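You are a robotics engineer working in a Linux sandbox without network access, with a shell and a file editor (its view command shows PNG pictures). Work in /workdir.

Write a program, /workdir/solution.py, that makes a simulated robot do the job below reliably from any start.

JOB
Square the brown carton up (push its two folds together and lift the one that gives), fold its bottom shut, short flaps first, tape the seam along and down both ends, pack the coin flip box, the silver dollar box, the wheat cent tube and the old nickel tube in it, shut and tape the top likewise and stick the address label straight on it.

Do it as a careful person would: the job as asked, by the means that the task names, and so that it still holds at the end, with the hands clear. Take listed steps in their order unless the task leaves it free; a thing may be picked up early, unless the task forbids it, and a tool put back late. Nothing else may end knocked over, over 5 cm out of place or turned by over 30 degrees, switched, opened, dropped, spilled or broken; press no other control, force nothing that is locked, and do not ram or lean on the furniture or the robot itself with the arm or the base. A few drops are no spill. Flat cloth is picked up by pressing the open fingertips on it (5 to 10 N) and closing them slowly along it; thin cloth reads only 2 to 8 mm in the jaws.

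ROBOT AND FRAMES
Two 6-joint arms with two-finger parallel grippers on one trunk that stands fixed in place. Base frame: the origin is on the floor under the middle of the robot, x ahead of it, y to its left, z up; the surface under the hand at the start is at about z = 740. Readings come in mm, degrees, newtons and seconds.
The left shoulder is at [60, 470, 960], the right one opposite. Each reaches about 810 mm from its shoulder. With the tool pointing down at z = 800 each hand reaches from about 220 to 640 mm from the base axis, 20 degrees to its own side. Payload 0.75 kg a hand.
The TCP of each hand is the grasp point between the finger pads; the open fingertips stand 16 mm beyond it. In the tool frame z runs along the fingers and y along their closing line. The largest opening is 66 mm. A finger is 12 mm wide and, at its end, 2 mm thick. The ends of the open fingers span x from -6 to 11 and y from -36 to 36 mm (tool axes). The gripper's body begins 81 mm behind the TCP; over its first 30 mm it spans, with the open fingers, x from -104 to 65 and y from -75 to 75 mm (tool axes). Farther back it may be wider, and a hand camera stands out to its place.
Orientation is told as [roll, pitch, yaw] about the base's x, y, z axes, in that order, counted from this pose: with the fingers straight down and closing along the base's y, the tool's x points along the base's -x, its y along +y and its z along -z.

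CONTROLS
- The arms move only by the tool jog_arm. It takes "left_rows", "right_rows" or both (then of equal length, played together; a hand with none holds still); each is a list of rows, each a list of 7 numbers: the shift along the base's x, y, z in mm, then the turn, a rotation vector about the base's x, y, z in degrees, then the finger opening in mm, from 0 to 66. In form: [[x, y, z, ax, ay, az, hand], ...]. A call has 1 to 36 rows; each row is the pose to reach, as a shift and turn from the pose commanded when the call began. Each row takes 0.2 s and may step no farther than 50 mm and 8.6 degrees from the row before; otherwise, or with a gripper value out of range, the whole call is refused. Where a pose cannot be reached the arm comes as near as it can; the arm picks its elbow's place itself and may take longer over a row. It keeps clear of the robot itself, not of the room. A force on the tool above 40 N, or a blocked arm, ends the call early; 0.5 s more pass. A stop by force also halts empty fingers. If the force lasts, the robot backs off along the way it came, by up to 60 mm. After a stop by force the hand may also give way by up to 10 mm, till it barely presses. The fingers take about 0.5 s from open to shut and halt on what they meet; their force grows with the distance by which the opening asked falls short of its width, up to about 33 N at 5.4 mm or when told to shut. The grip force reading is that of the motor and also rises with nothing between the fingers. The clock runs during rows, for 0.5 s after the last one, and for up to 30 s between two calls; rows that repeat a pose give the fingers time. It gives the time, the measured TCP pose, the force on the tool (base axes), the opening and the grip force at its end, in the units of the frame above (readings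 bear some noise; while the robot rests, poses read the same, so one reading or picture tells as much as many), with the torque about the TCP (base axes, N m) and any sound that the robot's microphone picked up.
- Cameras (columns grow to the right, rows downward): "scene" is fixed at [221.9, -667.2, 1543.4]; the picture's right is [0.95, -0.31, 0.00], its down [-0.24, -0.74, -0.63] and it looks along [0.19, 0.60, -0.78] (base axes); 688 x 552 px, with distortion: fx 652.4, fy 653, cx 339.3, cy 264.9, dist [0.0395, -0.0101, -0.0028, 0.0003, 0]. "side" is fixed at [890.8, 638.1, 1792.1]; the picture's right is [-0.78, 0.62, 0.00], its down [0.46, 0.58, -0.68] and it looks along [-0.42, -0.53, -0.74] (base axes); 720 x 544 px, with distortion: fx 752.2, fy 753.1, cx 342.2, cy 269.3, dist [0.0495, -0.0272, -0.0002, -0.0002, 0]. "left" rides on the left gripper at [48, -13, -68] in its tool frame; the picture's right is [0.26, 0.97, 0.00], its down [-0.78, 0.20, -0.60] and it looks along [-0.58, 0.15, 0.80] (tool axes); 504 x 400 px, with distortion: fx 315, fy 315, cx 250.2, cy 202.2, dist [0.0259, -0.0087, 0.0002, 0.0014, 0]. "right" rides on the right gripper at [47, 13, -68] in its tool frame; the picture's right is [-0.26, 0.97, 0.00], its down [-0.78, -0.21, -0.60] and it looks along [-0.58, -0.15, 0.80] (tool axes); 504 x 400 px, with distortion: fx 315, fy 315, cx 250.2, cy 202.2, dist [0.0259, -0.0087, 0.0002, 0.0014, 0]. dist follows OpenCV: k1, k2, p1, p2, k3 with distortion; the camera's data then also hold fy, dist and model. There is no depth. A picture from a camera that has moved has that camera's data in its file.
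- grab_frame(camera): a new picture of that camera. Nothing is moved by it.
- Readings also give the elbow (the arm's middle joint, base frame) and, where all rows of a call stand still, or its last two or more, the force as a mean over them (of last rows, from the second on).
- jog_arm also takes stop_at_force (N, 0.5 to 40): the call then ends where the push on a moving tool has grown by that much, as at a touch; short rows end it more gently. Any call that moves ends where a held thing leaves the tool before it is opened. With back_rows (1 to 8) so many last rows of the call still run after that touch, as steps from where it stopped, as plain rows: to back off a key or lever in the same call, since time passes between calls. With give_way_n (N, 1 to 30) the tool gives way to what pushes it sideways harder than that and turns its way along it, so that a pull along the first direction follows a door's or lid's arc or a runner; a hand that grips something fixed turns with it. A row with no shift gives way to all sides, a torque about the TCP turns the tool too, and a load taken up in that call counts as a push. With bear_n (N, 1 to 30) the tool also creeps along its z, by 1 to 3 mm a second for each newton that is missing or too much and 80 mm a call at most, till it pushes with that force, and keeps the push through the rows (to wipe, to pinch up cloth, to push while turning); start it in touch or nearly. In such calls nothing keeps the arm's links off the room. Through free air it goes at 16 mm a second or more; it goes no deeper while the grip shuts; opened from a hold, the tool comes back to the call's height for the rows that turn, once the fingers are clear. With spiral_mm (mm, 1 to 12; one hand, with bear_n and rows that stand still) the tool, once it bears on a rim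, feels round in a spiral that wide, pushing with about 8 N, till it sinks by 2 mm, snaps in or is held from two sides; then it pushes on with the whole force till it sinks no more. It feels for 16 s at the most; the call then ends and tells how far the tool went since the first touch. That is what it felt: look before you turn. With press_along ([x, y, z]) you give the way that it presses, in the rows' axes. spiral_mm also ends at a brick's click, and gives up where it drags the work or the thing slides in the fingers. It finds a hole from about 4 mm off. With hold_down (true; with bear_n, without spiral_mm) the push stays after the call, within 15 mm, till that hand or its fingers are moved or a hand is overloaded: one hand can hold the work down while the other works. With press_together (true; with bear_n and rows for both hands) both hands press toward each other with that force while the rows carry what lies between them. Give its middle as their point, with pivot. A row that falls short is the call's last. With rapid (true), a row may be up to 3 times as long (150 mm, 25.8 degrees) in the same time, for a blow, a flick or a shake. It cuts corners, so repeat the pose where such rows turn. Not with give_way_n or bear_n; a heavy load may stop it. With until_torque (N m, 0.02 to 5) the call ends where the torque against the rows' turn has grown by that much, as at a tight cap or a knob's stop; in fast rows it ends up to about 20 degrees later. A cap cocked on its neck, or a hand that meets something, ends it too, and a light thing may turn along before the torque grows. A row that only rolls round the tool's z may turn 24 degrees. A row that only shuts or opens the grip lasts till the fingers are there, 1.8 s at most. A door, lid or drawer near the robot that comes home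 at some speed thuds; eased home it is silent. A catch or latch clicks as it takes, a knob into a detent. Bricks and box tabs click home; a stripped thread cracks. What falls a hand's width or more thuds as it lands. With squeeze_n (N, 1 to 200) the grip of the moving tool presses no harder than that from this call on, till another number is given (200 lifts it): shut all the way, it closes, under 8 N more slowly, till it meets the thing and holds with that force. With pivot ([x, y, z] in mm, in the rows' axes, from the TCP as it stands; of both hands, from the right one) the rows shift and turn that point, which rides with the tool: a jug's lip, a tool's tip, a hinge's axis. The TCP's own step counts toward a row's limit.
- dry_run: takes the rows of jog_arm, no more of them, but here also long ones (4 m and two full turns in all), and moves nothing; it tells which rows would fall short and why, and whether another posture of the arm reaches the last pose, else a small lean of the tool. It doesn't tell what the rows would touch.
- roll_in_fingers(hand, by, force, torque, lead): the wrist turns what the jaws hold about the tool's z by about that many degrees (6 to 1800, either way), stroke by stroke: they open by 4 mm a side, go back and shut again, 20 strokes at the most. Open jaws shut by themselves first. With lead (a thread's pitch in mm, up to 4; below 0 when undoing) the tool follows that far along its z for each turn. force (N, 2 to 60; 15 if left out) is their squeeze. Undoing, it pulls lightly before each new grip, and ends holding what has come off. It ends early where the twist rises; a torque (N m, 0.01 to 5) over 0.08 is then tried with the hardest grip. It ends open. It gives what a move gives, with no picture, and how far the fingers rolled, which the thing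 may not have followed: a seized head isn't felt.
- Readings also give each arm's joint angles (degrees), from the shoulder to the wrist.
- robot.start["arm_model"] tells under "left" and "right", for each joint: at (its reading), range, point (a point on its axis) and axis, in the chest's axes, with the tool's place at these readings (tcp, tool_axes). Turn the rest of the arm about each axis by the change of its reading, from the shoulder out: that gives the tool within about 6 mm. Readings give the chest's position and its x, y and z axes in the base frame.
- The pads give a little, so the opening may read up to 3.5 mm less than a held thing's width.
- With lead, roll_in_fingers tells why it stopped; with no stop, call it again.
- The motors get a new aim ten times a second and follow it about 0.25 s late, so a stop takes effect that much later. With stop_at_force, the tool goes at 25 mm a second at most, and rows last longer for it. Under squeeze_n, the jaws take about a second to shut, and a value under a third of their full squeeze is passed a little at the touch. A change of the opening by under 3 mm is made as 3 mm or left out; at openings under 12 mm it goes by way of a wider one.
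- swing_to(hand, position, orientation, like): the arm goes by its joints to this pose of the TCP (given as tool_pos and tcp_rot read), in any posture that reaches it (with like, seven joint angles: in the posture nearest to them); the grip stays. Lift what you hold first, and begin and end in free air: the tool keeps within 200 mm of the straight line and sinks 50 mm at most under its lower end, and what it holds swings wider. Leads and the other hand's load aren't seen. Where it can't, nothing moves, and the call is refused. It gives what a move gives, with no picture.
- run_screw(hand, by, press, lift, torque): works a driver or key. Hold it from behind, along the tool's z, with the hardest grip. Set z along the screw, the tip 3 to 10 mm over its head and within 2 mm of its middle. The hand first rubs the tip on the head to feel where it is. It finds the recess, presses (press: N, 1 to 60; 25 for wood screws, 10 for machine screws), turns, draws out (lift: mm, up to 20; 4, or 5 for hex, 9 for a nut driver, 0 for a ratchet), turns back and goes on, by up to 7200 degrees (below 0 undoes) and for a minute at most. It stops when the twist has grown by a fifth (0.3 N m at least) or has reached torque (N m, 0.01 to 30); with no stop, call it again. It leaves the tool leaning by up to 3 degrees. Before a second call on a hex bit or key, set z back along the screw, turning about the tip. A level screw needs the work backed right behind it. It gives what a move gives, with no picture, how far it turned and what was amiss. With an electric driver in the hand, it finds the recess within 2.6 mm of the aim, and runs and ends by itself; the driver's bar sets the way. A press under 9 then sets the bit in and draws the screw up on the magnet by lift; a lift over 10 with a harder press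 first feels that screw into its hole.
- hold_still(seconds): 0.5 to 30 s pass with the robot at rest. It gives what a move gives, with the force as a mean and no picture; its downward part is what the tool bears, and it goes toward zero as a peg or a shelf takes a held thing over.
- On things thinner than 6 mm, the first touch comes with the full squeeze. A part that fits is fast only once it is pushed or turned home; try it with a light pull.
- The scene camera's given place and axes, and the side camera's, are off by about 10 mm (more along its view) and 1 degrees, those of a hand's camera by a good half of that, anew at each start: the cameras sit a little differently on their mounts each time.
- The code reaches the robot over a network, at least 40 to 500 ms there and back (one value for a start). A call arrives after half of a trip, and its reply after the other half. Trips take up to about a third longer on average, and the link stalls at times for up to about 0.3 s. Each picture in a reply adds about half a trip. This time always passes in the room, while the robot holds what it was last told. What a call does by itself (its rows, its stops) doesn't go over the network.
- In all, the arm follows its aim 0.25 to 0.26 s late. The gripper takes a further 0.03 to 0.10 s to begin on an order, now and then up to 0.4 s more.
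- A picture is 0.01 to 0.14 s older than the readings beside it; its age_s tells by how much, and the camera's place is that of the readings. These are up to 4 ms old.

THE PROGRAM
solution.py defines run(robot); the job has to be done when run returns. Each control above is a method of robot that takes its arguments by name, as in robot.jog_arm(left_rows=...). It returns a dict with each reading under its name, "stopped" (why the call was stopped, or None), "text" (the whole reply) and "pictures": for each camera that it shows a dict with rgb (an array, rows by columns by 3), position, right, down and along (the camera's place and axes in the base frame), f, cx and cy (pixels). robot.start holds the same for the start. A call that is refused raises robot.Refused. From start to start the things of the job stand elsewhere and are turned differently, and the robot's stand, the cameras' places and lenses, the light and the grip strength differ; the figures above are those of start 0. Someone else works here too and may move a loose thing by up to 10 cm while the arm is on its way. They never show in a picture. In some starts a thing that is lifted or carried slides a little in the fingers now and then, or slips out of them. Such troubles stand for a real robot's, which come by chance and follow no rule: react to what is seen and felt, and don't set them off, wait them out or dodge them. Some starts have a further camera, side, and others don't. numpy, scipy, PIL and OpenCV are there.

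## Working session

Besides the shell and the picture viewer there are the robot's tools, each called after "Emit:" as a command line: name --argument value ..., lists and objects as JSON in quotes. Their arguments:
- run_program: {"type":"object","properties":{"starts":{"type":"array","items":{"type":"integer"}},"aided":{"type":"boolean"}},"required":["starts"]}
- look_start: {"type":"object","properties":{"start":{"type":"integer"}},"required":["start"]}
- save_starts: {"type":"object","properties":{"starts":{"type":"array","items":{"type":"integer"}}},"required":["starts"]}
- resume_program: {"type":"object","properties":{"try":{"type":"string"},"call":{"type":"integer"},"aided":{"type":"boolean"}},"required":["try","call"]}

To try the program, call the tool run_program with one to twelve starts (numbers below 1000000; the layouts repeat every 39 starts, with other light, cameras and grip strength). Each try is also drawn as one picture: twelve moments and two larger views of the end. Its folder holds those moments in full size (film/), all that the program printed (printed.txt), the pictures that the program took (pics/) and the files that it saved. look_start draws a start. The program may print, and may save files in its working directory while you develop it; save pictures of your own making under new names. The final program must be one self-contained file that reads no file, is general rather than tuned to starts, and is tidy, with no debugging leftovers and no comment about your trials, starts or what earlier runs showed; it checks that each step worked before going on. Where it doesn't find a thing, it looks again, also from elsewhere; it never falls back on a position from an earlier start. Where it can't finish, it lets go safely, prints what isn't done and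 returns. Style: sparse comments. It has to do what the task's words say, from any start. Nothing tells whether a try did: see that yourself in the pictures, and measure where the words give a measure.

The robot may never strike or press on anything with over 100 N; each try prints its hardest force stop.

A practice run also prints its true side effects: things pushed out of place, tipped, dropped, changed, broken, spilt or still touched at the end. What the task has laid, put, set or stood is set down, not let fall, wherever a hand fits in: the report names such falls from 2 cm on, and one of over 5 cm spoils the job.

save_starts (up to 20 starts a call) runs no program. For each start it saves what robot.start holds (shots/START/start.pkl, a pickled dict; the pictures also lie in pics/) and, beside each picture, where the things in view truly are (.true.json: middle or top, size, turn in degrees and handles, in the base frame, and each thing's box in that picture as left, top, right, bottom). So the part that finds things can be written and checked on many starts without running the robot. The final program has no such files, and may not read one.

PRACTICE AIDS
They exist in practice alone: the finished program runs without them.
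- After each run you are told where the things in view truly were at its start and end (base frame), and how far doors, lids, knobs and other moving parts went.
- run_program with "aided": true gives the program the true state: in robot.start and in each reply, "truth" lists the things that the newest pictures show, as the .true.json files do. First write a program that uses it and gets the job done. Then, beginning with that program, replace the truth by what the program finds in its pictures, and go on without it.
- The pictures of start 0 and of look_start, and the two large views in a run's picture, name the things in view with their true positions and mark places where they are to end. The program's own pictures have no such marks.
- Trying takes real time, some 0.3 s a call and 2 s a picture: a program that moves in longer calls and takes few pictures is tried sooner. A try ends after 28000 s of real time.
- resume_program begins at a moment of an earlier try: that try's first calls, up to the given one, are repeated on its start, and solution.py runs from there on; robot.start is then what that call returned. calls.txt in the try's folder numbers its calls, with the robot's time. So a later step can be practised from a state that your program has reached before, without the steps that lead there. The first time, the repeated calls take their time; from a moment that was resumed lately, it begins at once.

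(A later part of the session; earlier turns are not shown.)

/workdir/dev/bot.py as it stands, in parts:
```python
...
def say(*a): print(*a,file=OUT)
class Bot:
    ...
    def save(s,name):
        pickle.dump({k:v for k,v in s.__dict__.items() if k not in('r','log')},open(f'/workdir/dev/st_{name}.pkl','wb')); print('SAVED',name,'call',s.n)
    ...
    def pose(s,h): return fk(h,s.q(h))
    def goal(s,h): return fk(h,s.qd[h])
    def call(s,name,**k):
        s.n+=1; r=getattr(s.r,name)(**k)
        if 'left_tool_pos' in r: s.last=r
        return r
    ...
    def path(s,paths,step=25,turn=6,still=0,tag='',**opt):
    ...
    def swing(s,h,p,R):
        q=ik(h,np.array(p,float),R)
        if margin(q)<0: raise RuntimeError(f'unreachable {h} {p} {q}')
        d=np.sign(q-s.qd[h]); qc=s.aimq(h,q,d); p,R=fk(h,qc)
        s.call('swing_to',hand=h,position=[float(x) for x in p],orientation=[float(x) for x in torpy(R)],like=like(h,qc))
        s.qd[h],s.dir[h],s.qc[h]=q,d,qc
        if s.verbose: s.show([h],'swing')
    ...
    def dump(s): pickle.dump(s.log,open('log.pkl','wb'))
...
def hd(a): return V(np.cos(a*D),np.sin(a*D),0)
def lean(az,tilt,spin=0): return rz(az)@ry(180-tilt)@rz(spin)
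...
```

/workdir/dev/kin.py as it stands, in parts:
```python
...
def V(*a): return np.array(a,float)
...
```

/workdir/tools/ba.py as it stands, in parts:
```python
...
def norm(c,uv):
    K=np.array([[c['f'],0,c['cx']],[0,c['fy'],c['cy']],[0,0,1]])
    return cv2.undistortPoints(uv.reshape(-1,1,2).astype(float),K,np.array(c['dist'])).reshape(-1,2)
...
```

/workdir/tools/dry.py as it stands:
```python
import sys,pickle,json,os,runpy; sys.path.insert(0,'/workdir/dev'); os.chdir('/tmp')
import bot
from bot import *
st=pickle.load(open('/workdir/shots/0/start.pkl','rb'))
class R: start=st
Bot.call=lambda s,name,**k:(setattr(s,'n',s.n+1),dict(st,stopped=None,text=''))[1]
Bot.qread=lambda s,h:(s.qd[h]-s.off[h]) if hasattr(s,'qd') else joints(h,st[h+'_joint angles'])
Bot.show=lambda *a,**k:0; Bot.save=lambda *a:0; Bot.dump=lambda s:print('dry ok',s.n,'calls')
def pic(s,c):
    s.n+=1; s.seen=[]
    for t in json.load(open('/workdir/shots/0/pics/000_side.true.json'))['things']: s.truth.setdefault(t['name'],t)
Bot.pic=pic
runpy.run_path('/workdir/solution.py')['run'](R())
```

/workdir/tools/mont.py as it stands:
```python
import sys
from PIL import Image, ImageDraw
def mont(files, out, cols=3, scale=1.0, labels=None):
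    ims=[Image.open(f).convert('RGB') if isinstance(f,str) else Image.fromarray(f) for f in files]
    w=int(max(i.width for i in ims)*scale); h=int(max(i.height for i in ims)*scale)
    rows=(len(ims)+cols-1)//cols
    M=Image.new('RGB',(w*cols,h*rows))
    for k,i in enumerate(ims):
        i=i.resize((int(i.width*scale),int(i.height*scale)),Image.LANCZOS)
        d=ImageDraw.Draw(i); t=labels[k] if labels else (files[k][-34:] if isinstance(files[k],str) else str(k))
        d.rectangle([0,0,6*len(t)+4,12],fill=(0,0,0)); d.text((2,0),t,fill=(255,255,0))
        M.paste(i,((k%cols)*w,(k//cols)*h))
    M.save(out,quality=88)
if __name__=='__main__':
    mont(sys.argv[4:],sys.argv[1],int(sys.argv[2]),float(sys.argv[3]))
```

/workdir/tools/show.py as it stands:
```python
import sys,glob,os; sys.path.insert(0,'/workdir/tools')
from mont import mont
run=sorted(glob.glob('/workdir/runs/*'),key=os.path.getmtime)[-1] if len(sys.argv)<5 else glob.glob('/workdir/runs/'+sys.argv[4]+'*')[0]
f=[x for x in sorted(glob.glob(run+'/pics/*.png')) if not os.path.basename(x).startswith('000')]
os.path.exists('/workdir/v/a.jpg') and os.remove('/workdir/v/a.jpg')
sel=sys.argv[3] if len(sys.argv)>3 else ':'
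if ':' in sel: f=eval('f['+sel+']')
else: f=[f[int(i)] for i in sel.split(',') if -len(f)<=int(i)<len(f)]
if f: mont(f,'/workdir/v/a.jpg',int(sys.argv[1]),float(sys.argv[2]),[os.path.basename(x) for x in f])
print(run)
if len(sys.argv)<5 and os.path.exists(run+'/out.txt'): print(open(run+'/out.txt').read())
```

```bash
cd /workdir; python3 tools/show.py 3 0.5 : | cut -c1-250
```

```text
/workdir/runs/024_start0
[-43.4  61.5  59.9 -55.9  41.   -1.6] [  5.4  28.9 116.7   0.   34.4 -81. ]
#4 t7.7  l p[454.7 -40.9 756.9] e[4.7 1.1 4.1] re[-0.2 -2.2 -1. ] F[-9.6  9.5 15.8] w0.0 g25.4 
#4 t7.7  r p[ 424.7 -430.8  757.4] e[-0.9 -1.3 -0.6] re[ 0.   0.1 -0.5] F[-4.3 -0.6  1.5] w40.1 g0.0 
(2.0, [442.0, -165.0, 742.0], 0)
#6 t9.8  l p[455.  -40.  755.9] e[5.  1.9 3.1] re[ 0.1 -2.5 -1.4] F[-13.   20.8  17.9] w0.0 g25.8 
#6 t9.8  r p[ 425.3 -423.2  757.7] e[-0.3  7.2 -0.5] re[ 0.2  0.1 -0.3] F[ -1.2 -10.5   0. ] w40.1 g0.3 
(2.0, [441.0, -158.0, 742.0], 0)
6 (2.0, [441.0, -158.0, 745.0], 2)
#9 t11.0  r p[ 425.7 -422.9  768.1] e[ 0.1  6.7 -0.6] re[ 0.4 -0.  -0.2] F[  1.5 -10.7  -3.4] w40.1 g0.6 
12 (2.0, [441.0, -158.0, 750.0], 4)
#11 t12.3  r p[ 425.5 -421.7  784.2] e[-0.3  5.3 -0.2] re[ 0.5  0.  -0.2] F[ -1.6 -10.4  -3. ] w40.1 g0.0 
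20 (2.0, [441.0, -158.0, 756.0], 7)
#13 t13.7  r p[ 425.9 -419.1  804.4] e[-0.2  1.8 -0.5] re[ 0.4  0.1 -0.4] F[ 0.1 -7.4 -3.7] w40.1 g0.2 
30 (2.0, [441.0, -157.0, 762.0], 11)
#15 t15.3  r p[ 426.9 -413.6  828.8] e[ 0.1 -4.1 -0.1] re[ 0.  -0.  -0.1] F[-0.7 -7.7 -2.3] w40.1 g0.0 
45 (2.0, [442.0, -154.0, 772.0], 16)
#17 t17.1  r p[ 430.5 -403.6  861.2] e[  2.1 -18.6   0.7] re[-0.7  0.5 -0.2] F[ -1.5 -11.5   0.6] w40.1 g1.1 
60 (2.1, [445.0, -151.0, 780.0], 21)
#19 t18.9  r p[ 437.9 -392.6  888.6] e[  7.5 -39.4   3.7] re[-1.8  1.1 -1. ] F[ -6.2 -21.    6.3] w40.1 g1.0 
```

View /workdir/v/a.jpg

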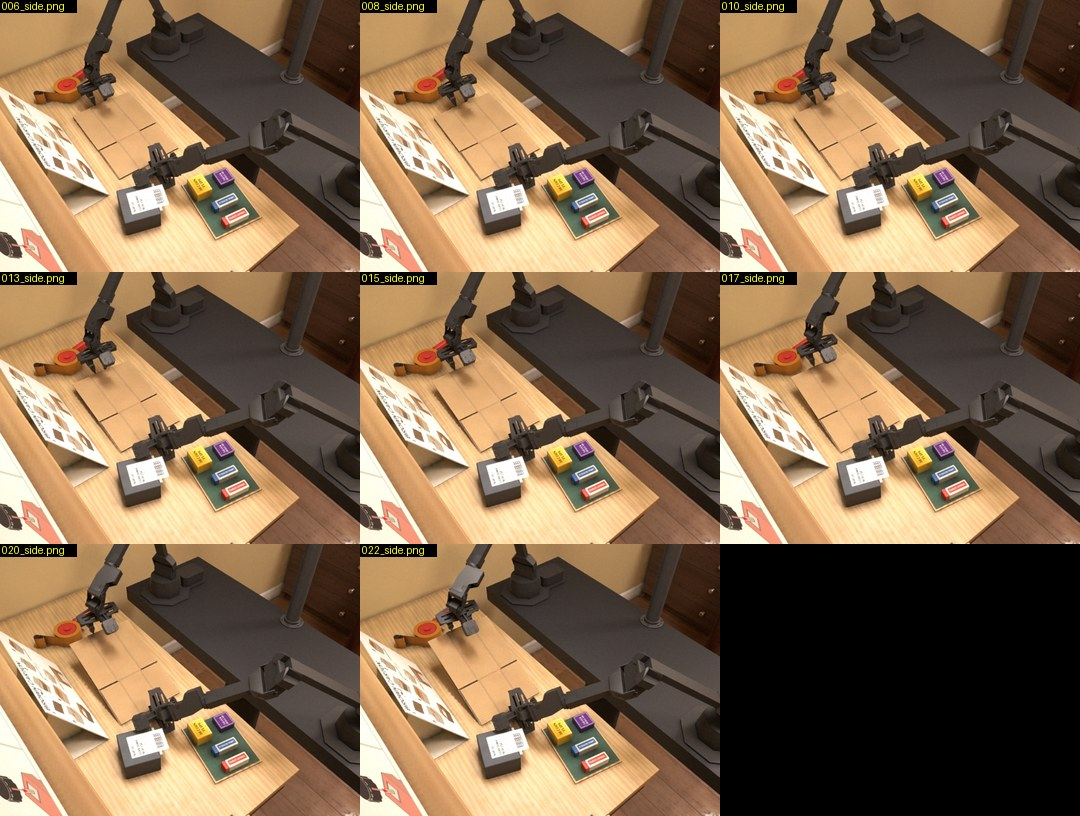

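```bash
cd /workdir; for r in 011 012 013 014 015 016 017 018 019 020; do echo "== $r"; tail -n +3 runs/${r}_start0/solution.py | cut -c1-210 | head -16; (cat runs/${r}_start0/out.txt 2>/dev/null || cat runs/${r}_start0/printed.txt) | cut -c1-150 | grep -v "^#.* l p" | head -26; done | head -230
```

```text
== 011
def run(robot):
    b=Bot(robot,0); b.verbose=False
    for h,p,R in(('right',V(330,-490,740),lean(-20,0,0)),('right',V(280,-60,740),lean(20,25,40)),('left',V(440,0,740),lean(-60,25,0)),('left',V(500,330,740),lean(-70,10,30))):
        b.swing(h,p+120*Z,R); b.go(h,p+(low(R,0)+15)*Z,R,0)
        for z in(6,3,1,-1,-3,-6):
            b.go(h,p+(low(R,0)+z)*Z,R,0,still=2); say(h,z,(b.pose(h)[0][2]-740-low(R,0)).round(1),b.last[h+'_mean force'])
        q=b.qd[h]; J=jac(h,q)[:3]/1000; qc0=b.aimq(h,q,0)
        K=V(.7,.22,.25,.9,.5,1.8)
        for f in((0,0,-12),(0,0,-22),(12,0,-22),(0,12,-22),(-12,0,-22),(0,-12,-22),(8,8,-22),(-8,-8,-22),(0,0,-15),(0,0,0)):
            qc=qc0+K*(J.T@V(*f)); p0,R0=fk(h,b.qc[h]); p1,R1=fk(h,qc); rows=[[float(x) for x in(*(p1-p0)*min(k,4)/4,*rvec(R1@R0.T)*min(k,4)/4,0)] for k in range(1,8)]
            r=b.call('jog_arm',**{h+'_rows':rows}); b.qc[h]=qc if not r['stopped'] else b.qread(h)
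            b.log.append(dict(kind='move',h=h,qc=qc,q=b.qread(h),F=r.get(h+'_mean force',r[h+'_contact_force']),T=r[h+'_torque'],stop=r['stopped']))
            say(f,r.get(h+'_mean force'),b.pose(h)[0]-fk(h,q)[0],r['stopped'])
        b.rel(h,(0,0,150)); b.swing(h,V(330,430*SIDE[h],1050),rpy([0,0,0]))
    b.dump()
right 6 6.4 [1.06, 0.14, 2.22]
right 3 2.7 [0.79, -0.05, 1.84]
right 1 1.3 [0.14, -0.23, 2.29]
right -1 -0.9 [0.04, -0.23, 2.68]
right -3 -1.6 [-2.63, -0.64, 10.5]
right -6 -1.9 [-6.79, -0.72, 25.0]
(0, 0, -12) [-5.29, -0.71, 32.25] [-0.4 -1.1  4. ] None
(0, 0, -22) None [-0.1  0.7  4.4] stopped in row 5 (right hand): the force on the tool passed its limit at 47 N (the readings are from after the stop)
(12, 0, -22) [-18.65, 2.14, 32.27] [0.5 0.1 4.1] None
(0, 12, -22) None [0.2 0.6 4.5] stopped in row 3 (right hand): the force on the tool passed its limit at 42 N (the readings are from after the stop); 
(-12, 0, -22) [9.47, 0.36, 30.53] [0.3 0.5 4.1] None
(0, -12, -22) [-5.49, 9.33, 29.4] [ 0.2 -0.2  4.1] None
(8, 8, -22) [-14.95, -4.4, 34.61] [0.6 0.2 4.1] None
(-8, -8, -22) [3.74, 7.94, 35.66] [ 0.3 -0.1  4. ] None
(0, 0, -15) [-6.7, 1.32, 28.62] [0.4 0.1 4.2] None
(0, 0, 0) [-7.07, 0.41, 17.3] [0.3 0.2 4.4] None
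right 6 5.6 [-0.38, -1.18, 1.61]
right 3 2.1 [-1.18, -2.3, 2.15]
right 1 0.9 [-0.78, -0.9, 2.35]
right -1 0.5 [-1.05, -2.67, 4.03]
right -3 0.5 [-3.57, -5.94, 9.6]
right -6 0.5 [-6.0, -9.91, 15.89]
(0, 0, -12) [-4.56, -7.28, 23.47] [-1.1  1.3  6.3] None
(0, 0, -22) [-4.77, -6.66, 32.28] [-1.4  1.2  6.2] None
(12, 0, -22) [-14.47, -4.44, 30.39] [-1.2  0.9  6. ] None
(0, 12, -22) None [-1.   2.   6.3] None
== 012
def run(robot):
    b=Bot(robot,0)
    c=V(442,-169,740); a=hd(-93.6); t=np.cross(Z,a)
    L=c-110*a; Rf=c+260*a
    sh=-75*a
    w=40
    R=lean(-93.6,0); R2=lean(86.4,0)
    def tp(tip,R): p=tip-R[:,2]*16; p[2]=tip[2]+low(R,w); return (p,R,w)
    L2=L+sh
    b.swing('left',*tp(L2-20*a+90*Z,R)[:2]); b.swing('right',*tp(Rf+20*a+90*Z,R2)[:2])
    b.path({'left':[tp(L2-8*a+20*Z,R)],'right':[tp(Rf+20*a+20*Z,R2)]})
    b.path({'left':[tp(L2-8*a+0*Z,R)],'right':[tp(Rf+20*a+1*Z,R2)]},still=2)
    b.path({'right':[tp(Rf+sh+6*a+1*Z,R2)]},step=10,still=2)
    b.look('side','left','right','scene'); b.save('a')
    gl=b.goal('left'); gr=b.goal('right')
    for F in(6,12,18,24,30):
#2 t4.7 swing r p[ 424.8 -447.5  846.6] e[0.4 0.9 0.6] re[-0.2 -0.1  0.1] F[0.6 0.1 2.3] w66.0 g0.0 
#3 t6.0  r p[ 424.6 -448.9  775.5] e[ 0.2 -0.5 -0.5] re[-0.1 -0.2  0. ] F[0.8 0.3 2.2] w40.1 g0.0 
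#4 t7.2  r p[ 423.3 -448.7  756.8] e[-1.1 -0.2 -0.2] re[-0.1  0.1  0.1] F[0.  0.3 1.4] w40.1 g0.1 
#5 t10.3  r p[ 429.6 -361.1  757.5] e[-0.4 -1.5  0.5] re[-0.3  0.1 -0.2] F[-4.2 -1.8  1.5] w40.1 g0.1 
#9 LOOK brown carton[444, -96, 742] y-93 t0, bb=0, bt=0, bw=178, lb=0, lt=0, lw=2, rb=-0, rt=-0, rw=2
#10 t12.6 F6 r p[ 428.4 -352.6  757.4] e[-1.6  7.1  0.4] re[ 0.  -0.   0.2] F[-3.2 -3.   1.5] w40.1 g0.1 
#11 LOOK brown carton[444, -87, 742] y-93 t0, bt=0, bw=178, ft=0, lb=0, lt=0, lw=2, rb=-0, rt=-0, rw=2
#12 t14.4 F12 r p[ 428.8 -352.1  757.4] e[-1.2  7.5  0.4] re[ 0.1 -0.1 -0.1] F[-2.1 -7.6  2.2] w40.1 g0.2 
#13 LOOK brown carton[444, -87, 742] y-93 t0, bt=0, bw=178, ft=0, lb=0, lt=0, lw=2, rb=-0, rt=-0, rw=2
#14 t16.1 F18 r p[ 429.  -351.8  757.3] e[-1.   7.8  0.3] re[ 0.1 -0.1 -0.2] F[ -2.3 -13.1   1.1] w40.1 g0.1 
#15 LOOK brown carton[444, -87, 742] y-93 t0, bt=0, bw=178, ft=0, lb=0, lt=0, lw=2, rb=-0, rt=-0, rw=2
#16 t17.9 F24 r p[ 428.8 -352.   757.2] e[-1.2  7.6  0.2] re[ 0.1 -0.1 -0.2] F[ -2.9 -17.7   2. ] w40.1 g0.1 STOP stopped in row 4 (left hand): the ar
== 013
def run(robot):
    b=Bot(robot,0); b.load('a'); b.last=robot.start
    a=hd(-93.6); w=40
    gl=b.goal('left'); gr=b.goal('right'); gr=(gr[0]-8*a,gr[1])
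    F=22
    for F in(10,22):
        b.path({'left':[(*gl,w,a*F*.6-Z*8)],'right':[(*gr,w,-a*F)]},still=2,tag=f'F{F}'); b.look('side')
    for dz in(4,8,14,22,32):
        b.path({'right':[(gr[0]+dz*Z,gr[1],w,-a*F)]},still=2,tag=f'dz{dz}'); b.look('side')
    b.look('scene','left','right')
    b.dump()
#10 t13.0 F10 r p[ 430.2 -351.7  757.4] e[-0.3 -0.1  0.4] re[ 0.  -0.1  0.1] F[ -3.5 -10.9   2.9] w40.1 g0.1 
#11 LOOK brown carton[444, -87, 742] y-93 t0, bt=0, bw=178, ft=0, lb=0, lt=0, lw=2, rb=-0, rt=-0, rw=2
#12 t15.2 F22 r p[ 430.  -350.4  757.4] e[-0.5  1.2  0.4] re[ 0. -0.  0.] F[ -5.5 -21.5   2.6] w40.1 g0.0 
#13 LOOK brown carton[444, -86, 742] y-93 t0, bt=0, bw=178, ft=0, lb=0, lt=0, lw=2, rb=-0, rt=-0, rw=2
#14 t16.6 dz4 r p[ 430.  -350.3  760.1] e[-0.5  1.4 -0.9] re[-0.1  0.  -0.1] F[ -0.5 -19.9  -4.6] w40.1 g0.1 
#15 LOOK brown carton[444, -86, 742] y-93 t0, bt=0, bw=178, ft=0, lb=0, lt=0, lw=2, rb=-0, rt=-0, rw=2
#16 t17.9 dz8 r p[ 430.2 -350.3  763.7] e[-0.3  1.3 -1.3] re[-0.   0.  -0.1] F[ -0.5 -19.2  -4.3] w40.1 g0.1 
#17 LOOK brown carton[444, -86, 744] y-93 t1, bt=0, bw=178, ft=0, lb=0, lt=0, lw=2, rb=-0, rt=-0, rw=2
#18 t19.3 dz14 r p[ 430.1 -350.1  770. ] e[-0.4  1.6 -1. ] re[-0.  0. -0.] F[ -0.5 -18.9  -3.6] w40.1 g0.1 
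#19 LOOK brown carton[444, -86, 745] y-93 t2, bt=0, bw=178, ft=0, lb=0, lt=0, lw=2, rb=-0, rt=-0, rw=2
#20 t20.7 dz22 r p[ 429.8 -349.9  777.6] e[-0.7  1.8 -1.4] re[ 0.   0.  -0.1] F[ -0.6 -18.9  -3.4] w40.1 g0.1 
#21 LOOK brown carton[444, -86, 748] y-93 t3, bt=0, bw=178, ft=0, lb=0, lt=0, lw=2, rb=-0, rt=-0, rw=2
#22 t22.1 dz32 r p[ 429.6 -348.8  789.2] e[-0.9  2.9  0.2] re[-0.   0.2 -0.2] F[ -1.2 -18.4  -2.9] w40.1 g0.1 
#23 LOOK brown carton[444, -86, 751] y-93 t5, bt=0, bw=178, ft=0, lb=0, lt=0, lw=2, rb=-0, rt=-0, rw=2
#26 LOOK brown carton[444, -86, 751] y-93 t5, bt=0, bw=178, ft=0, lb=0, lt=0, lw=2, rb=-0, rt=-0, rw=2
== 014
def run(robot):
    b=Bot(robot,0); b.load('a'); b.last=robot.start; b.verbose=False
    a=hd(-93.6); w=40
    L=V(451,23,740)-0*a
    def edge(p,az,tilt,press=0):
        R=lean(az,tilt); x=-5 if tilt>=0 else -5
        return (p-R@V(x,0,16),R,w)
    def th():
        b.pic('side'); t=b.truth
        return t['brown carton left wall']['now'],t['brown carton']['centre'],t['brown carton']['tilt']
    for tl,hr,tr in((14,9.5,25),(14,7,25),(14,11.5,25),(8,9.5,25),(14,3,-8),(20,9.5,25)):
        b.path({'left':[(b.goal('left')[0]-5*a+4*Z,b.goal('left')[1],w)],'right':[(b.goal('right')[0]+10*a,b.goal('right')[1],w)]})
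        c=V(*th()[1]); c[2]=740; L=c-110*a; Rf=c+260*a
        hl=12*np.sin(tl*D)
        b.path({'left':[edge(L-4*a+(hl+4)*Z,-93.6,tl),edge(L-2*a+(hl-1)*Z,-93.6,tl)],'right':[edge(Rf+8*a+(hr+1)*Z,86.4,tr),edge(Rf+5*a+hr*Z,86.4,tr)]},still=2)
        gl=b.goal('left'); gr=edge(Rf-2*a+hr*Z,86.4,tr)
14 9.5 25 (2.0, [446.0, -90.0, 742.0], 0)
#15 t18.1  r p[ 426.6 -358.3  761.6] e[-0.5  6.4 -0.3] re[ 0.3  0.2 -0.2] F[ -0.2 -15.4   0.9] w40.1 g0.0 
(2.0, [443.0, -96.0, 742.0], 0)
#17 t19.6  r p[ 415.4 -325.   774.2] e[-11.7  39.7   2.3] re[1.2 0.5 4.5] F[ 1.1 -1.4 -3.5] w40.1 g0.0 
14 7 25 (2.0, [445.0, -91.0, 742.0], 0)
#24 t28.3  r p[ 424.5 -360.1  759.1] e[-0.6  6.7 -0.3] re[ 0.4  0.3 -0.3] F[ -0.3 -15.2   1.3] w40.1 g0.1 
(5.7, [445.0, -91.0, 742.0], 0)
#26 t29.7  r p[ 424.1 -359.1  769.8] e[-1.   7.7  0.4] re[ 0.4  0.4 -0.1] F[  1.  -13.7  -3.6] w40.1 g0.1 
#29 LOOK brown carton[445, -91, 742] y-93 t0, bb=0, bw=174, ft=0, lb=0, lt=0, lw=6, rb=0, rt=0, rw=6
== 015
def run(robot):
    b=Bot(robot,0); b.load('a'); b.last=robot.start; b.verbose=False
    a=hd(-93.4); w=40
    def edge(p,az,tilt,press=0):
        R=lean(az,tilt)
        return (p-R@V(-5,0,16),R,w)
    def th():
        b.pic('side'); t=b.truth
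        return t['brown carton left wall']['now'],t['brown carton']['centre'],t['brown carton']['tilt']
    tl,hr,tr=14,7,25
    b.path({'left':[(b.goal('left')[0]-5*a+4*Z,b.goal('left')[1],w)],'right':[(b.goal('right')[0]+10*a,b.goal('right')[1],w)]})
    c=V(*th()[1]); c[2]=740; L=c-110*a; Rf=c+260*a
    hl=12*np.sin(tl*D)
    b.path({'left':[edge(L-4*a+(hl+4)*Z,-93.6,tl),edge(L-2*a+(hl-1)*Z,-93.6,tl)],'right':[edge(Rf+8*a+(hr+1)*Z,86.4,tr),edge(Rf+5*a+hr*Z,86.4,tr)]},still=2)
    gl=b.goal('left'); gr=edge(Rf+2*a+hr*Z,86.4,tr)
    b.path({'left':[(*gl,w,-Z*8)],'right':[(*gr,)]},still=1)
14 7 25 (2.0, [446.0, -91.0, 742.0], 0)
#15 t17.6  r p[ 426.6 -359.6  759.5] e[-1.1  9.2  0.1] re[0.4 0.3 0.1] F[-0.4 -7.5  1.7] w40.1 g0.3 
5 12 (2.5, [446.0, -91.0, 743.0], 1)
#17 t18.9  r p[ 425.6 -359.6  767.1] e[-2.1  8.6 -0.2] re[0.4 0.7 0.1] F[ 2.1 -7.  -3.8] w40.1 g0.1 
8 9 (2.6, [446.0, -92.0, 746.0], 2)
#19 t20.3  r p[ 425.7 -360.   776.2] e[-2.2  7.3  1.1] re[0.3 0.4 0.2] F[ 3.2 -5.8 -3.4] w40.1 g0.0 
12 7 (2.6, [446.0, -93.0, 748.0], 4)
#21 t21.7  r p[ 425.  -360.6  784.2] e[-2.9  4.9 -1.1] re[0.2 0.6 0.2] F[ 0.5 -5.5 -3.8] w40.1 g0.1 
20 5 (2.6, [445.0, -94.0, 755.0], 7)
#23 t23.3  r p[ 427.5 -360.3  805. ] e[-0.8 -0.5 -0.5] re[ 0.2  0.4 -0.6] F[-0.6 -4.8 -3.1] w40.1 g0.1 
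35 3 (3.4, [444.0, -93.0, 764.0], 12)
#25 t25.2  r p[ 432.2 -354.   839.9] e[  2.9 -12.2  -0.3] re[-0.5 -0.1 -1.4] F[-0.7 -8.2 -2.1] w40.1 g0.0 
50 2 (45.4, [444.0, -96.0, 744.0], 1)
#27 t27.2  r p[ 432.1 -318.6  868.8] e[ 1.1 -3.3 -0.3] re[ 0.1  0.3 -0.8] F[ 0.1 -2.9 -2.8] w40.1 g0.0 
70 1.5 (60.4, [444.0, -97.0, 745.0], 1)
#29 t29.4  r p[ 439.3 -288.   892.7] e[  5.7 -17.7  -2.5] re[-0.4 -0.1 -1.8] F[-0.2 -8.4 -3. ] w40.1 g0.1 
90 1 (59.4, [460.0, -83.0, 747.0], 3)
#31 t31.6  r p[ 459.5 -271.2  899.1] e[ 22.8 -52.2  -5.1] re[-2.3 -1.2 -2.5] F[ -6.  -23.7   0.9] w39.8 g0.0 
#34 LOOK brown carton[460, -82, 747] y-94 t3, bt=0, bw=121, fb=0, lb=0, lt=0, lw=59, rb=-0, rt=-0, rw=59
90 (59.4, [461.0, -82.0, 747.0], 3)
#36 t33.5  r p[ 459.7 -270.8  899.3] e[ 23.  -51.8  -4.9] re[-2.3 -1.3 -2.5] F[ -5.9 -23.4   1.2] w39.8 g0.1 
released (44.2, [462.0, -81.0, 758.0], 8)
(44.1, [461.0, -82.0, 758.0], 9)
== 016
def run(robot):
    b=Bot(robot,0); b.verbose=False
    u=hd(16); v=np.cross(Z,u); c=V(464,-579,769); H=V(379,-621,769)
    for eye,tg,up in((c+240*Z-10*u,c,v),(c+115*u+170*Z,c+120*u,u),(c+125*u+150*v+110*Z,c+120*u,Z),(c+100*u-150*v+110*Z,c+120*u,Z),(H+170*Z,H,u)):
        p,R=viewpose('right',eye,tg,up)
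        try: b.swing('right',p,R); b.go('right',w=66,still=1); b.pic('right')
        except Exception as e: say(e)
    say(b.truth['red tape gun'])
    b.dump()
unreachable right [ 592.6 -639.2  817.5] None
{'name': 'red tape gun', 'centre': [346.0, -677.0, 769.0], 'size': [307.0, 125.0, 58.0], 'yaw': 5.0, 'tilt': 0, 'foot_top_z': [740.0, 798.0], 'handles
== 017
def run(robot):
    b=Bot(robot,0)
    u=hd(16); v=np.cross(Z,u); H=V(379,-621,769)
    R=lean(16,0); p=H+48*u; p[2]=760
    b.path({'right':[(V(*p[:2],950),R,50),(p+50*Z,R),(p,R)]},still=2)
    b.look('right'); b.grip('right',0); b.look('side')
    b.path({'right':[(p+20*Z,R,0)]},step=5,still=2); b.look('side')
    b.path({'right':[(p+160*Z,R,0)]},step=15,still=2); b.look('side','right')
    RO=V(-(233-48),-31.5,-9)
    def gun(roller,az,al):
        n=hd(az); s=hd(az+90); uu=s*np.cos(al*D)+Z*np.sin(al*D); R=np.stack([-uu,np.cross(n,-uu),n],1)
        return roller-R@RO,R,0
    P=gun(V(500,-230,860),45,-60); say(P[0],ik('right',*P[:2]))
    b.path({'right':[(V(450,-450,1000),R,0),P]},step=20,still=2); b.look('side','scene')
    b.save('g')
    b.dump()
#1 t6.6  r p[ 424.6 -608.4  767.3] e[-0.5 -0.6  7.3] re[ 0.8 -0.6  0. ] F[ 0.8 -0.5  1.6] w50.0 g0.1 
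#2 LOOK brown carton[442, -169, 742] y-94 t0, bb=0, bt=0, bw=178, rb=-0, rt=-0, rw=2, red tape gun[464, -579, 769] y16 t0 intool [47.3  0.5 -2.4] [-46
#3 t8.2  r p[ 424.1 -608.3  766.6] e[-1.  -0.5  6.6] re[ 0.9 -0.4 -0.1] F[-0.3 -0.   3.3] w21.8 g33.4 
#4 LOOK brown carton[442, -169, 742] y-94 t0, bb=0, bt=0, bw=178, rb=-0, rt=-0, rw=2, red tape gun[464, -578, 769] y16 t0 intool [47.3  2.4 -2.9] [-46
#5 t10.2  r p[ 419.  -605.9  781.2] e[-6.1  1.9  1.2] re[ 1.5  0.9 -0.2] F[ 0.2 -0.3 -7.8] w21.8 g32.7 
#6 LOOK brown carton[442, -169, 742] y-94 t0, bb=0, bt=0, bw=178, rb=-0, rt=-0, rw=2, red tape gun[459, -575, 781] y17 t4 intool [45.7  0.5 -5.4] [-46
#7 t13.3  r p[ 422.9 -607.   921.6] e[-2.2  0.7  1.6] re[1.4 0.7 0.3] F[ 0.7 -0.2 -7.9] w21.8 g32.5 
#9 LOOK brown carton[442, -169, 742] y-94 t0, bb=0, bt=0, bw=178, rb=-0, rt=-0, rw=2, red tape gun[464, -576, 913] y18 t14 intool [ 42.9  -0.6 -13.2] 
[ 591.1 -308.3 1004.5] [   3.    23.2  110.5  -52.5  -57.6 -115. ]
== 018
def run(robot):
    b=Bot(robot,0)
    u=hd(16); v=np.cross(Z,u); H=V(379,-621,769)
    R=lean(16,0,180); p=H+48*u; p[2]=760
    q=ik('right',V(*p[:2],950),R); say(q); b.jmove('right',q)
    b.path({'right':[(p+50*Z,R,50),(p,R)]},still=2)
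    b.look('right'); b.grip('right',0); b.look('side')
    b.path({'right':[(p+20*Z,R,0)]},step=5,still=2); b.look('side')
    b.path({'right':[(p+220*Z,R,0)]},step=15,still=2); b.look('side','right')
    RO=V((233-48),31.5,-9)
    def gun(roller,az,al):
        n=hd(az); s=hd(az+90); uu=s*np.cos(al*D)+Z*np.sin(al*D); R=np.stack([uu,np.cross(n,uu),n],1)
        return roller-R@RO,R,0
    P=gun(V(480,-250,860),45,-60); q=ik('right',*P[:2]); say(P[0],q)
    b.jmove('right',q,still=2); b.look('side','scene','right')
    b.save('g')
[-20.7   9.   99.8   0.   71.2 143.3]
#1 t5.5 jm r p[ 425.3 -607.   956.9] e[0.2 0.8 6.9] re[-1.1  0.5  0.2] F[ 4.5 -2.   0.2] w66.0 g0.1 
  qerr [ 0.7 -0.4 -0.9 -1.3  1.4  0.9]
#2 t8.1  r p[ 424.3 -607.8  767.8] e[-0.9  0.   7.8] re[-1.2  0.2  0. ] F[ 0.9 -0.2  1.7] w50.0 g0.0 
#3 LOOK brown carton[442, -169, 742] y-94 t0, bb=0, bt=0, bw=178, rb=-0, rt=-0, rw=2, red tape gun[464, -579, 769] y16 t0 intool [-47.2   0.2  -0.8] [
#4 t9.7  r p[ 423.8 -607.7  767.7] e[-1.4  0.   7.7] re[-1.   0.2 -0.3] F[-0.8  0.3  4. ] w21.8 g32.9 
#5 LOOK brown carton[442, -169, 742] y-94 t0, bb=0, bt=0, bw=178, rb=-0, rt=-0, rw=2, red tape gun[463, -578, 769] y16 t0 intool [-47.1  -1.5  -0.9] [
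#6 t11.7  r p[ 418.7 -606.6  780.8] e[-6.4  1.2  0.8] re[-1.   1.8 -0.4] F[ 1.1 -0.5 -8.1] w21.8 g33.2 
#7 LOOK brown carton[442, -169, 742] y-94 t0, bb=0, bt=0, bw=178, rb=-0, rt=-0, rw=2, red tape gun[458, -576, 780] y16 t2 intool [-47.4  -0.4  -0.6] [
#8 t15.7  r p[ 423.2 -607.7  981.3] e[-2.   0.1  1.3] re[-1.   1.6  0.1] F[ 1.3 -0.3 -7.2] w21.8 g33.3 
#10 LOOK brown carton[442, -169, 742] y-94 t0, bb=0, bt=0, bw=178, rb=-0, rt=-0, rw=2, red tape gun[462, -578, 981] y16 t2 intool [-47.1   0.3  -0.3] 
```

```bash
cd /workdir; cat > solution.py <<'E'
import sys; sys.path.insert(0,'/workdir/dev')
from bot import *
def run(robot):
    b=Bot(robot,0); b.verbose=False
    c=V(442,-169,740); a=hd(-93.6); L=c-110*a; Rf=c+260*a
    def th():
        b.pic('side'); t=b.truth
        return t['brown carton left wall']['now'],t['brown carton']['centre'],t['brown carton']['tilt']
    TIP=V(-5,0,16)
    def tp(p,R,f=V(0,0,0)): return (p-R@TIP,R,0,f)
    def tip(h): p,R=b.pose(h); return p+R@TIP
    RL=lean(-93.6,17); RR=lean(86.4,20)
    b.swing('left',*tp(L-10*a+150*Z,RL)[:2]); b.swing('right',*tp(Rf+12*a+150*Z,RR)[:2])
    b.path({'left':[tp(L-6*a+20*Z,RL),tp(L-6*a+5*Z,RL)],'right':[tp(Rf+12*a+20*Z,RR),tp(Rf+12*a+6*Z,RR)]},still=1)
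    b.path({'left':[tp(L-6*a+3*Z,RL,-7*Z)],'right':[tp(Rf+12*a+3*Z,RR,-5*Z)]},still=2)
    z0=tip('right')[2]-4.1; say('table',tip('left')[2]-3.5,z0); gl=b.goal('left')
    for hr in(6.5,10,8.5):
        C=Rf+(z0-740+hr)*Z
        b.path({'left':[(*gl,0,-7*Z)],'right':[tp(C+12*a+2*Z,RR),tp(C+4*a,RR)]},still=1,step=5)
        b.path({'left':[(*gl,0,-7*Z)],'right':[tp(C-8*a,RR,-2*a)]},still=1,step=5); C=tip('right'); say(hr,'h',C[2]-z0,C,tip('left'))
        B=C-150*(a*np.cos(2*D)+Z*np.sin(2*D))
        def arc(T): return B+150*(a*np.cos(T*D)+Z*np.sin(T*D))
        b.path({'left':[(*gl,0,10*a-8*Z)],'right':[tp(arc(2),RR,-15*a)]},still=1); d0=np.linalg.norm(tip('right')-tip('left')); say(th(),tip('right')-C,b.last['right_mean force'])
        b.path({'left':[(*gl,0,10*a-8*Z)],'right':[tp(arc(12),RR,-15*a)]},still=1,step=8); say(th(),np.linalg.norm(tip('right')-tip('left'))-d0)
        if hr!=8.5: b.path({'left':[(*gl,0,4*a-8*Z)],'right':[tp(arc(2),RR,-7*a)]},still=1,step=8)
    for T,F in((20,11),(30,7),(45,4),(57,3)):
        b.path({'left':[(*gl,0,.5*F*a-8*Z)],'right':[tp(arc(T),lean(86.4,20-T/4),-F*a)]},still=1,step=12); say(T,th(),np.linalg.norm(tip('right')-tip('left'))-d0,tip('right')-arc(T))
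    b.path({'right':[tp(arc(40),RR),tp(arc(38)+25*a,RR)]},step=10,still=1); say(th())
    A=tip('left'); A[2]=743.5
    b.path({'left':[tp(A-10*a+10*Z,RL),tp(A+90*Z,lean(-93.6,50))]}); say(th(),A); b.save('b')
    B=A+220*a
    def wall(T,r): return A+r*(a*np.cos(T*D)+Z*np.sin(T*D))+3.5*(Z*np.cos(T*D)-a*np.sin(T*D))
    R2=lean(-93.6,50); R3=lean(86.4,-20)
    def rt(p,f=V(0,0,0)): return (p-R3@V(-7,0,-6),R3,60,f)
    b.path({'left':[tp(wall(42,50)+15*Z,R2),tp(wall(42,50),R2)],'right':[rt(arc(42)+30*a+30*Z),rt(arc(42)+12*a)]},still=1); say(th())
    for T,F in((42,5),(50,6),(60,5),(75,4),(90,3),(100,3),(108,3)):
        b.path({'left':[tp(wall(T,50),R2,F*a-2*Z)],'right':[rt(arc(T)+3*a,-F*a-Z)]},still=1,step=12); say(T,th(),tip('left')-wall(T,50),b.pose('right')[0]-b.goal('right')[0])
    b.pic('scene')
    b.path({'left':[tp(wall(88,50)-8*a,R2)],'right':[rt(arc(88)+8*a)]},step=10); b.path({'left':[tp(wall(88,50)-30*a+60*Z,R2)],'right':[rt(arc(88)+30*a+60*Z)]}); say(th())
    b.call('hold_still',seconds=10); say(th()); b.pic('scene'); b.save('c')
    b.dump()
E
python3 tools/dry.py
```

```text
Traceback (most recent call last):
  File "/workdir/tools/dry.py", line 13, in <module>
    runpy.run_path('/workdir/solution.py')['run'](R())
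    ~~~~~~~~~~~~~~~~~~~~~~~~~~~~~~~~~~~~~~~~~~~~~^^^^^
  File "/workdir/solution.py", line 13, in run
    b.swing('left',*tp(L-10*a+150*Z,RL)[:2]); b.swing('right',*tp(Rf+12*a+150*Z,RR)[:2])
    ~~~~~~~^^^^^^^^^^^^^^^^^^^^^^^^^^^^^^^^^
  File "/workdir/dev/bot.py", line 88, in swing
    if margin(q)<0: raise RuntimeError(f'unreachable {h} {p} {q}')
                    ^^^^^^^^^^^^^^^^^^^^^^^^^^^^^^^^^^^^^^^^^^^^^^
RuntimeError: unreachable left [450.1 -39.8 903.8] None
```

```bash
cd /workdir; python3 - <<'E'
s=open('solution.py').read()
s=s.replace("""    b.swing('left',*tp(L-10*a+150*Z,RL)[:2]); b.swing('right',*tp(Rf+12*a+150*Z,RR)[:2])
""","""    R0=lean(86.4,0); b.swing('right',Rf+15*a+150*Z,R0); b.path({'right':[(Rf+15*a+30*Z,R0,66),(Rf+15*a+18*Z,R0),(Rf-40*a+18*Z,R0),(Rf-30*a+40*Z,R0)]},step=15,still=1)
    c=V(*th()[1]); c[2]=740; c-=V(20,0,0); L=c-110*a; Rf=c+260*a; RL=lean(-75,18)
    b.swing('left',*tp(L-10*a+120*Z,RL)[:2])
""")
open('solution.py','w').write(s)
E
sed -i "s/    s.n+=1; s.seen=\[\]/    s.n+=1; s.seen=[]/" tools/dry.py; sed "s/c-=V(20,0,0)/c-=V(20,-45,0)/" solution.py > /tmp/s2.py; sed "s#/workdir/solution.py#/tmp/s2.py#" tools/dry.py > /tmp/dry2.py; python3 /tmp/dry2.py
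```

```text
Traceback (most recent call last):
  File "/tmp/dry2.py", line 13, in <module>
    runpy.run_path('/tmp/s2.py')['run'](R())
    ~~~~~~~~~~~~~~~~~~~~~~~~~~~~~~~~~~~^^^^^
  File "/tmp/s2.py", line 25, in run
    b.path({'left':[(*gl,0,10*a-8*Z)],'right':[tp(arc(2),RR,-15*a)]},still=1); d0=np.linalg.norm(tip('right')-tip('left')); say(th(),tip('right')-C,b.last['right_mean force'])
                                                                                                                                                    ~~~~~~^^^^^^^^^^^^^^^^^^^^
KeyError: 'right_mean force'
```

```bash
cd /workdir; sed -i "s/dict(st,stopped=None,text='')/dict(st,stopped=None,text='',**{h+'_mean force':[0,0,0] for h in SIDE})/" tools/dry.py; sed "s#/workdir/solution.py#/tmp/s2.py#" tools/dry.py > /tmp/dry2.py; python3 /tmp/dry2.py
```

```text
Traceback (most recent call last):
  File "/tmp/dry2.py", line 13, in <module>
    runpy.run_path('/tmp/s2.py')['run'](R())
    ~~~~~~~~~~~~~~~~~~~~~~~~~~~~~~~~~~~^^^^^
  File "/tmp/s2.py", line 25, in run
    b.path({'left':[(*gl,0,10*a-8*Z)],'right':[tp(arc(2),RR,-15*a)]},still=1); d0=np.linalg.norm(tip('right')-tip('left')); say(th(),tip('right')-C,b.last['right_mean force'])
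                                                                                                                                                    ~~~~~~^^^^^^^^^^^^^^^^^^^^
KeyError: 'right_mean force'
```

```bash
cd /workdir; sed -i "s/^class R: start=st/st.update({h+'_mean force':[0,0,0] for h in SIDE})\nclass R: start=st/; s/dict(st,stopped=None,text='',.*))\[1\]/dict(st,stopped=None,text=''))[1]/" tools/dry.py; sed "s#/workdir/solution.py#/tmp/s2.py#" tools/dry.py > /tmp/dry2.py; python3 /tmp/dry2.py
```

```text
dry ok 61 calls
```

Emit:
run_program --starts '[0]' --aided true

```text
start 0: the program crashed; ended at 17 s after 10 calls; force stops 0; side effects: swap carton is still touched; swap carton right is still touched; swap carton left is still touched; picture: runs/025_start0/film.png
truly, at the start (base frame, mm): brown carton middle [442.0, -169.0, 742.0], turned -94.0 degrees; coin flip box middle [390.0, 138.0, 768.0], turned -101.0 degrees; brown carton inside top [400.0, -166.0, 818.0], turned -94.0 degrees; silver dollar box middle [300.0, 156.0, 761.0], turned -101.0 degrees; wheat cent tube middle [376.0, 288.0, 762.0], turned -101.0 degrees; old nickel tube middle [364.0, 229.0, 762.0], turned -101.0 degrees; address label middle [564.0, 96.0, 815.0], turned -111.0 degrees; goods board middle [360.0, 207.0, 744.0], turned -101.0 degrees; brown carton left bottom flap middle [362.0, -129.0, 748.0], turned to 0.0 degrees (shut 90.0, open 0.0); brown carton front bottom flap middle [356.0, -164.0, 742.0], turned to 0.0 degrees (shut 90.0, open 0.0); brown carton left wall middle [444.0, -134.0, 748.0], turned to 2.0 degrees (shut 90.0, open 0.0); brown carton back bottom flap middle [347.0, -313.0, 751.0], turned to 0.0 degrees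 (shut 90.0, open 0.0); brown carton back wall middle [433.0, -319.0, 751.0], turned to 178.0 degrees (shut 90.0, open 0.0); label feeder middle [588.0, 87.0, 777.0], turned -111.0 degrees; brown carton left top flap middle [526.0, -139.0, 748.0], turned to 0.0 degrees (shut 90.0, open 0.0); brown carton right bottom flap middle [348.0, -349.0, 744.0], turned to -0.0 degrees (shut 90.0, open 0.0)
truly, at the end (base frame, mm): brown carton middle [449.0, -118.0, 742.0], turned -95.0 degrees; coin flip box middle [390.0, 138.0, 768.0], turned -101.0 degrees; brown carton inside top [407.0, -114.0, 818.0], turned -95.0 degrees; silver dollar box middle [300.0, 156.0, 761.0], turned -101.0 degrees; wheat cent tube middle [376.0, 288.0, 762.0], turned -101.0 degrees; old nickel tube middle [364.0, 229.0, 762.0], turned -101.0 degrees; address label middle [564.0, 96.0, 815.0], turned -111.0 degrees; brown carton right wall middle [433.0, -303.0, 744.0], turned to 2.0 degrees (shut 90.0, open 0.0); brown carton left wall middle [452.0, -83.0, 748.0], turned to 2.0 degrees (shut 90.0, open 0.0); brown carton left bottom flap middle [370.0, -76.0, 748.0], turned to 0.0 degrees (shut 90.0, open 0.0); brown carton right bottom flap middle [351.0, -295.0, 744.0], turned to -0.0 degrees (shut 90.0, open 0.0); brown carton back wall middle [436.0, -267.0, 751.0], turned to 178.0 degrees (shut 90.0, open 0.0); brown carton front bottom flap middle [363.0, -111.0, 742.0], turned to 0.0 degrees (shut 90.0, open 0.0); brown carton right top flap middle [515.0, -309.0, 744.0], turned to -0.0 degrees (shut 90.0, open 0.0); brown carton back bottom flap middle [350.0, -260.0, 751.0], turned to 0.0 degrees (shut 90.0, open 0.0); brown carton left top flap middle [534.0, -90.0, 748.0],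 turned to 0.0 degrees (shut 90.0, open 0.0)
truly, parts that move: brown carton left bottom flap turns from 90 (shut) to 0 (open) degrees: 0 at the start, 0 to 0 on the way, 0 at the end; brown carton front bottom flap turns from 90 (shut) to 0 (open) degrees: 0 at the start, 0 to 0 on the way, 0 at the end; brown carton left wall turns from 90 (shut) to 0 (open) degrees: 2 at the start, 2 to 2 on the way, 2 at the end; brown carton back bottom flap turns from 90 (shut) to 0 (open) degrees: 0 at the start, 0 to 0 on the way, 0 at the end; brown carton back wall turns from 90 (shut) to 0 (open) degrees: 178 at the start, 178 to 178 on the way, 178 at the end; brown carton left top flap turns from 90 (shut) to 0 (open) degrees: 0 at the start, 0 to 0 on the way, 0 at the end; brown carton right bottom flap turns from 90 (shut) to 0 (open) degrees: -0 at the start, -0 to -0 on the way, -0 at the end; brown carton right wall turns from 90 (shut) to 0 (open) degrees: 2 at the start, 2 to 2 on the way, 2 at the end
Traceback (most recent call last):
  File "solution.py", line 25, in run
    b.path({'left':[(*gl,0,10*a-8*Z)],'right':[tp(arc(2),RR,-15*a)]},still=1); d0=np.linalg.norm(tip('right')-tip('left')); say(th(),tip('right')-C,b.last['right_mean force'])
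                                                                                                                                                    ~~~~~~^^^^^^^^^^^^^^^^^^^^
KeyError: 'right_mean force'
```

```bash
cd /workdir; sed -i "s/b.last\['right_mean force'\]/b.last['right_contact_force']/" solution.py; sed -i "/^st.update/d" tools/dry.py
```

```text
(no output)
```

Emit:
run_program --starts '[0]' --aided true

```text
start 0: the program ran to its end; ended at 77 s after 61 calls; force stops 0; side effects: none; picture: runs/026_start0/film.png
truly, at the start (base frame, mm): brown carton middle [442.0, -169.0, 742.0], turned -94.0 degrees; coin flip box middle [390.0, 138.0, 768.0], turned -101.0 degrees; brown carton inside top [400.0, -166.0, 818.0], turned -94.0 degrees; silver dollar box middle [300.0, 156.0, 761.0], turned -101.0 degrees; wheat cent tube middle [376.0, 288.0, 762.0], turned -101.0 degrees; old nickel tube middle [364.0, 229.0, 762.0], turned -101.0 degrees; address label middle [564.0, 96.0, 815.0], turned -111.0 degrees; goods board middle [360.0, 207.0, 744.0], turned -101.0 degrees; brown carton left bottom flap middle [362.0, -129.0, 748.0], turned to 0.0 degrees (shut 90.0, open 0.0); brown carton front bottom flap middle [356.0, -164.0, 742.0], turned to 0.0 degrees (shut 90.0, open 0.0); brown carton left wall middle [444.0, -134.0, 748.0], turned to 2.0 degrees (shut 90.0, open 0.0); brown carton back bottom flap middle [347.0, -313.0, 751.0], turned to 0.0 degrees (shut 90.0, open 0.0); brown carton back wall middle [433.0, -319.0, 751.0], turned to 178.0 degrees (shut 90.0, open 0.0); label feeder middle [588.0, 87.0, 777.0], turned -111.0 degrees; brown carton left top flap middle [526.0, -139.0, 748.0], turned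 to 0.0 degrees (shut 90.0, open 0.0); brown carton right bottom flap middle [348.0, -349.0, 744.0], turned to -0.0 degrees (shut 90.0, open 0.0)
truly, at the end (base frame, mm): brown carton middle [450.0, -119.0, 742.0], turned -93.0 degrees; coin flip box middle [390.0, 138.0, 768.0], turned -101.0 degrees; brown carton inside top [408.0, -117.0, 818.0], turned -93.0 degrees; silver dollar box middle [300.0, 156.0, 761.0], turned -101.0 degrees; wheat cent tube middle [376.0, 288.0, 762.0], turned -101.0 degrees; old nickel tube middle [364.0, 229.0, 762.0], turned -101.0 degrees; address label middle [564.0, 96.0, 815.0], turned -111.0 degrees; brown carton left wall middle [452.0, -81.0, 767.0], turned to 16.6 degrees (shut 90.0, open 0.0); brown carton left bottom flap middle [370.0, -76.0, 767.0], turned to 0.0 degrees (shut 90.0, open 0.0); brown carton back wall middle [442.0, -263.0, 788.0], turned to 163.4 degrees (shut 90.0, open 0.0); brown carton back bottom flap middle [355.0, -258.0, 788.0], turned to 0.0 degrees (shut 90.0, open 0.0); label feeder middle [588.0, 87.0, 777.0], turned -111.0 degrees; brown carton left top flap middle [535.0, -86.0, 767.0], turned to 0.0 degrees (shut 90.0, open 0.0); brown carton right wall middle [439.0, -302.0, 763.0], turned to 16.6 degrees (shut 90.0, open 0.0); brown carton back top flap middle [528.0, -268.0, 788.0], turned to 0.0 degrees (shut 90.0, open 0.0); brown carton right bottom flap middle [357.0, -297.0, 763.0], turned to -0.0 degrees (shut 90.0, open 0.0)
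truly, parts that move: brown carton left bottom flap turns from 90 (shut) to 0 (open) degrees: 0 at the start, 0 to 0 on the way, 0 at the end; brown carton front bottom flap turns from 90 (shut) to 0 (open) degrees: 0 at the start, 0 to 0 on the way, 0 at the end; brown carton left wall turns from 90 (shut) to 0 (open) degrees: 2 at the start, 2 to 57.1 on the way, 16.6 at the end; brown carton back bottom flap turns from 90 (shut) to 0 (open) degrees: 0 at the start, 0 to 0 on the way, 0 at the end; brown carton back wall turns from 90 (shut) to 0 (open) degrees: 178 at the start, 122.9 to 178 on the way, 163.4 at the end; brown carton left top flap turns from 90 (shut) to 0 (open) degrees: 0 at the start, 0 to 0 on the way, 0 at the end; brown carton right bottom flap turns from 90 (shut) to 0 (open) degrees: -0 at the start, -0 to -0 on the way, -0 at the end; brown carton right wall turns from 90 (shut) to 0 (open) degrees: 2 at the start, 2 to 57.1 on the way, 16.6 at the end
SAVED b call 38
SAVED c call 61
```

```bash
cd /workdir; python3 tools/show.py 2 0.6 -4: | cut -c1-250
```

```text
/workdir/runs/026_start0
table 741.5915369043419 738.5397674960425
6.5 h 6.2790254850719975 [ 405.9 -376.5  744.8] [430.9 -10.  745.2]
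(2.0, [446.0, -117.0, 742.0], 0) [-0.9  3.1 -0.9] [1.8, -11.6, -2.1]
(10.7, [450.0, -117.0, 742.0], 0) -2.1863246958116633
10 h 9.688860239871929 [ 406.2 -375.8  748.2] [431.8 -11.3 745.4]
(2.1, [450.0, -118.0, 742.0], 0) [-0.7  2.5 -0.6] [-0.6, -12.0, -2.2]
(12.2, [450.0, -118.0, 742.0], 0) -1.8471131851296718
8.5 h 8.689346898103281 [ 405.9 -375.8  747.2] [431.9 -11.3 745.4]
(2.0, [450.0, -118.0, 742.0], 0) [ 0.2  2.5 -0.1] [4.5, -13.2, -1.2]
(11.6, [450.0, -118.0, 742.0], 0) -1.6746123649404012
20 (20.2, [450.0, -118.0, 742.0], 0) -5.108631472897116 [0.1 1.9 0.5]
30 (30.1, [450.0, -119.0, 742.0], 0) -11.233525709308992 [ 0.4  1.  -0.1]
45 (44.7, [450.0, -120.0, 742.0], 0) -25.123910502368744 [-0.4 -0.1  0.6]
57 (57.1, [450.0, -120.0, 742.0], 0) -41.36622076427733 [-0.   0.   0.9]
(16.6, [450.0, -119.0, 742.0], 0)
(16.6, [450.0, -119.0, 742.0], 0) [432.  -11.4 743.5]
(16.6, [450.0, -119.0, 742.0], 0)
42 (16.6, [450.0, -119.0, 742.0], 0) [-13.9 -10.9  -0.5] [-2.8  9.7 -0.9]
50 (16.6, [450.0, -119.0, 742.0], 0) [-16.7 -12.4  -0.2] [-3.9 12.3 -0.4]
60 (16.6, [450.0, -119.0, 742.0], 0) [-14.2 -10.3  -1.1] [-3.8  9.8 -0.6]
75 (16.6, [450.0, -119.0, 742.0], 0) [-11.4  -7.7  -1.4] [-3.9  7.5 -0.3]
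90 (16.6, [450.0, -119.0, 742.0], 0) [-9.2 -6.7 -2.4] [-3.3  6.2 -0.6]
100 (16.6, [450.0, -119.0, 742.0], 0) [-8.4 -5.9 -2.4] [-3.6  5.8 -0.6]
108 (16.6, [450.0, -119.0, 742.0], 0) [-8.  -6.1 -1.8] [-4.5  6.  -0.4]
(16.6, [450.0, -119.0, 742.0], 0)
(16.6, [450.0, -119.0, 742.0], 0)
```

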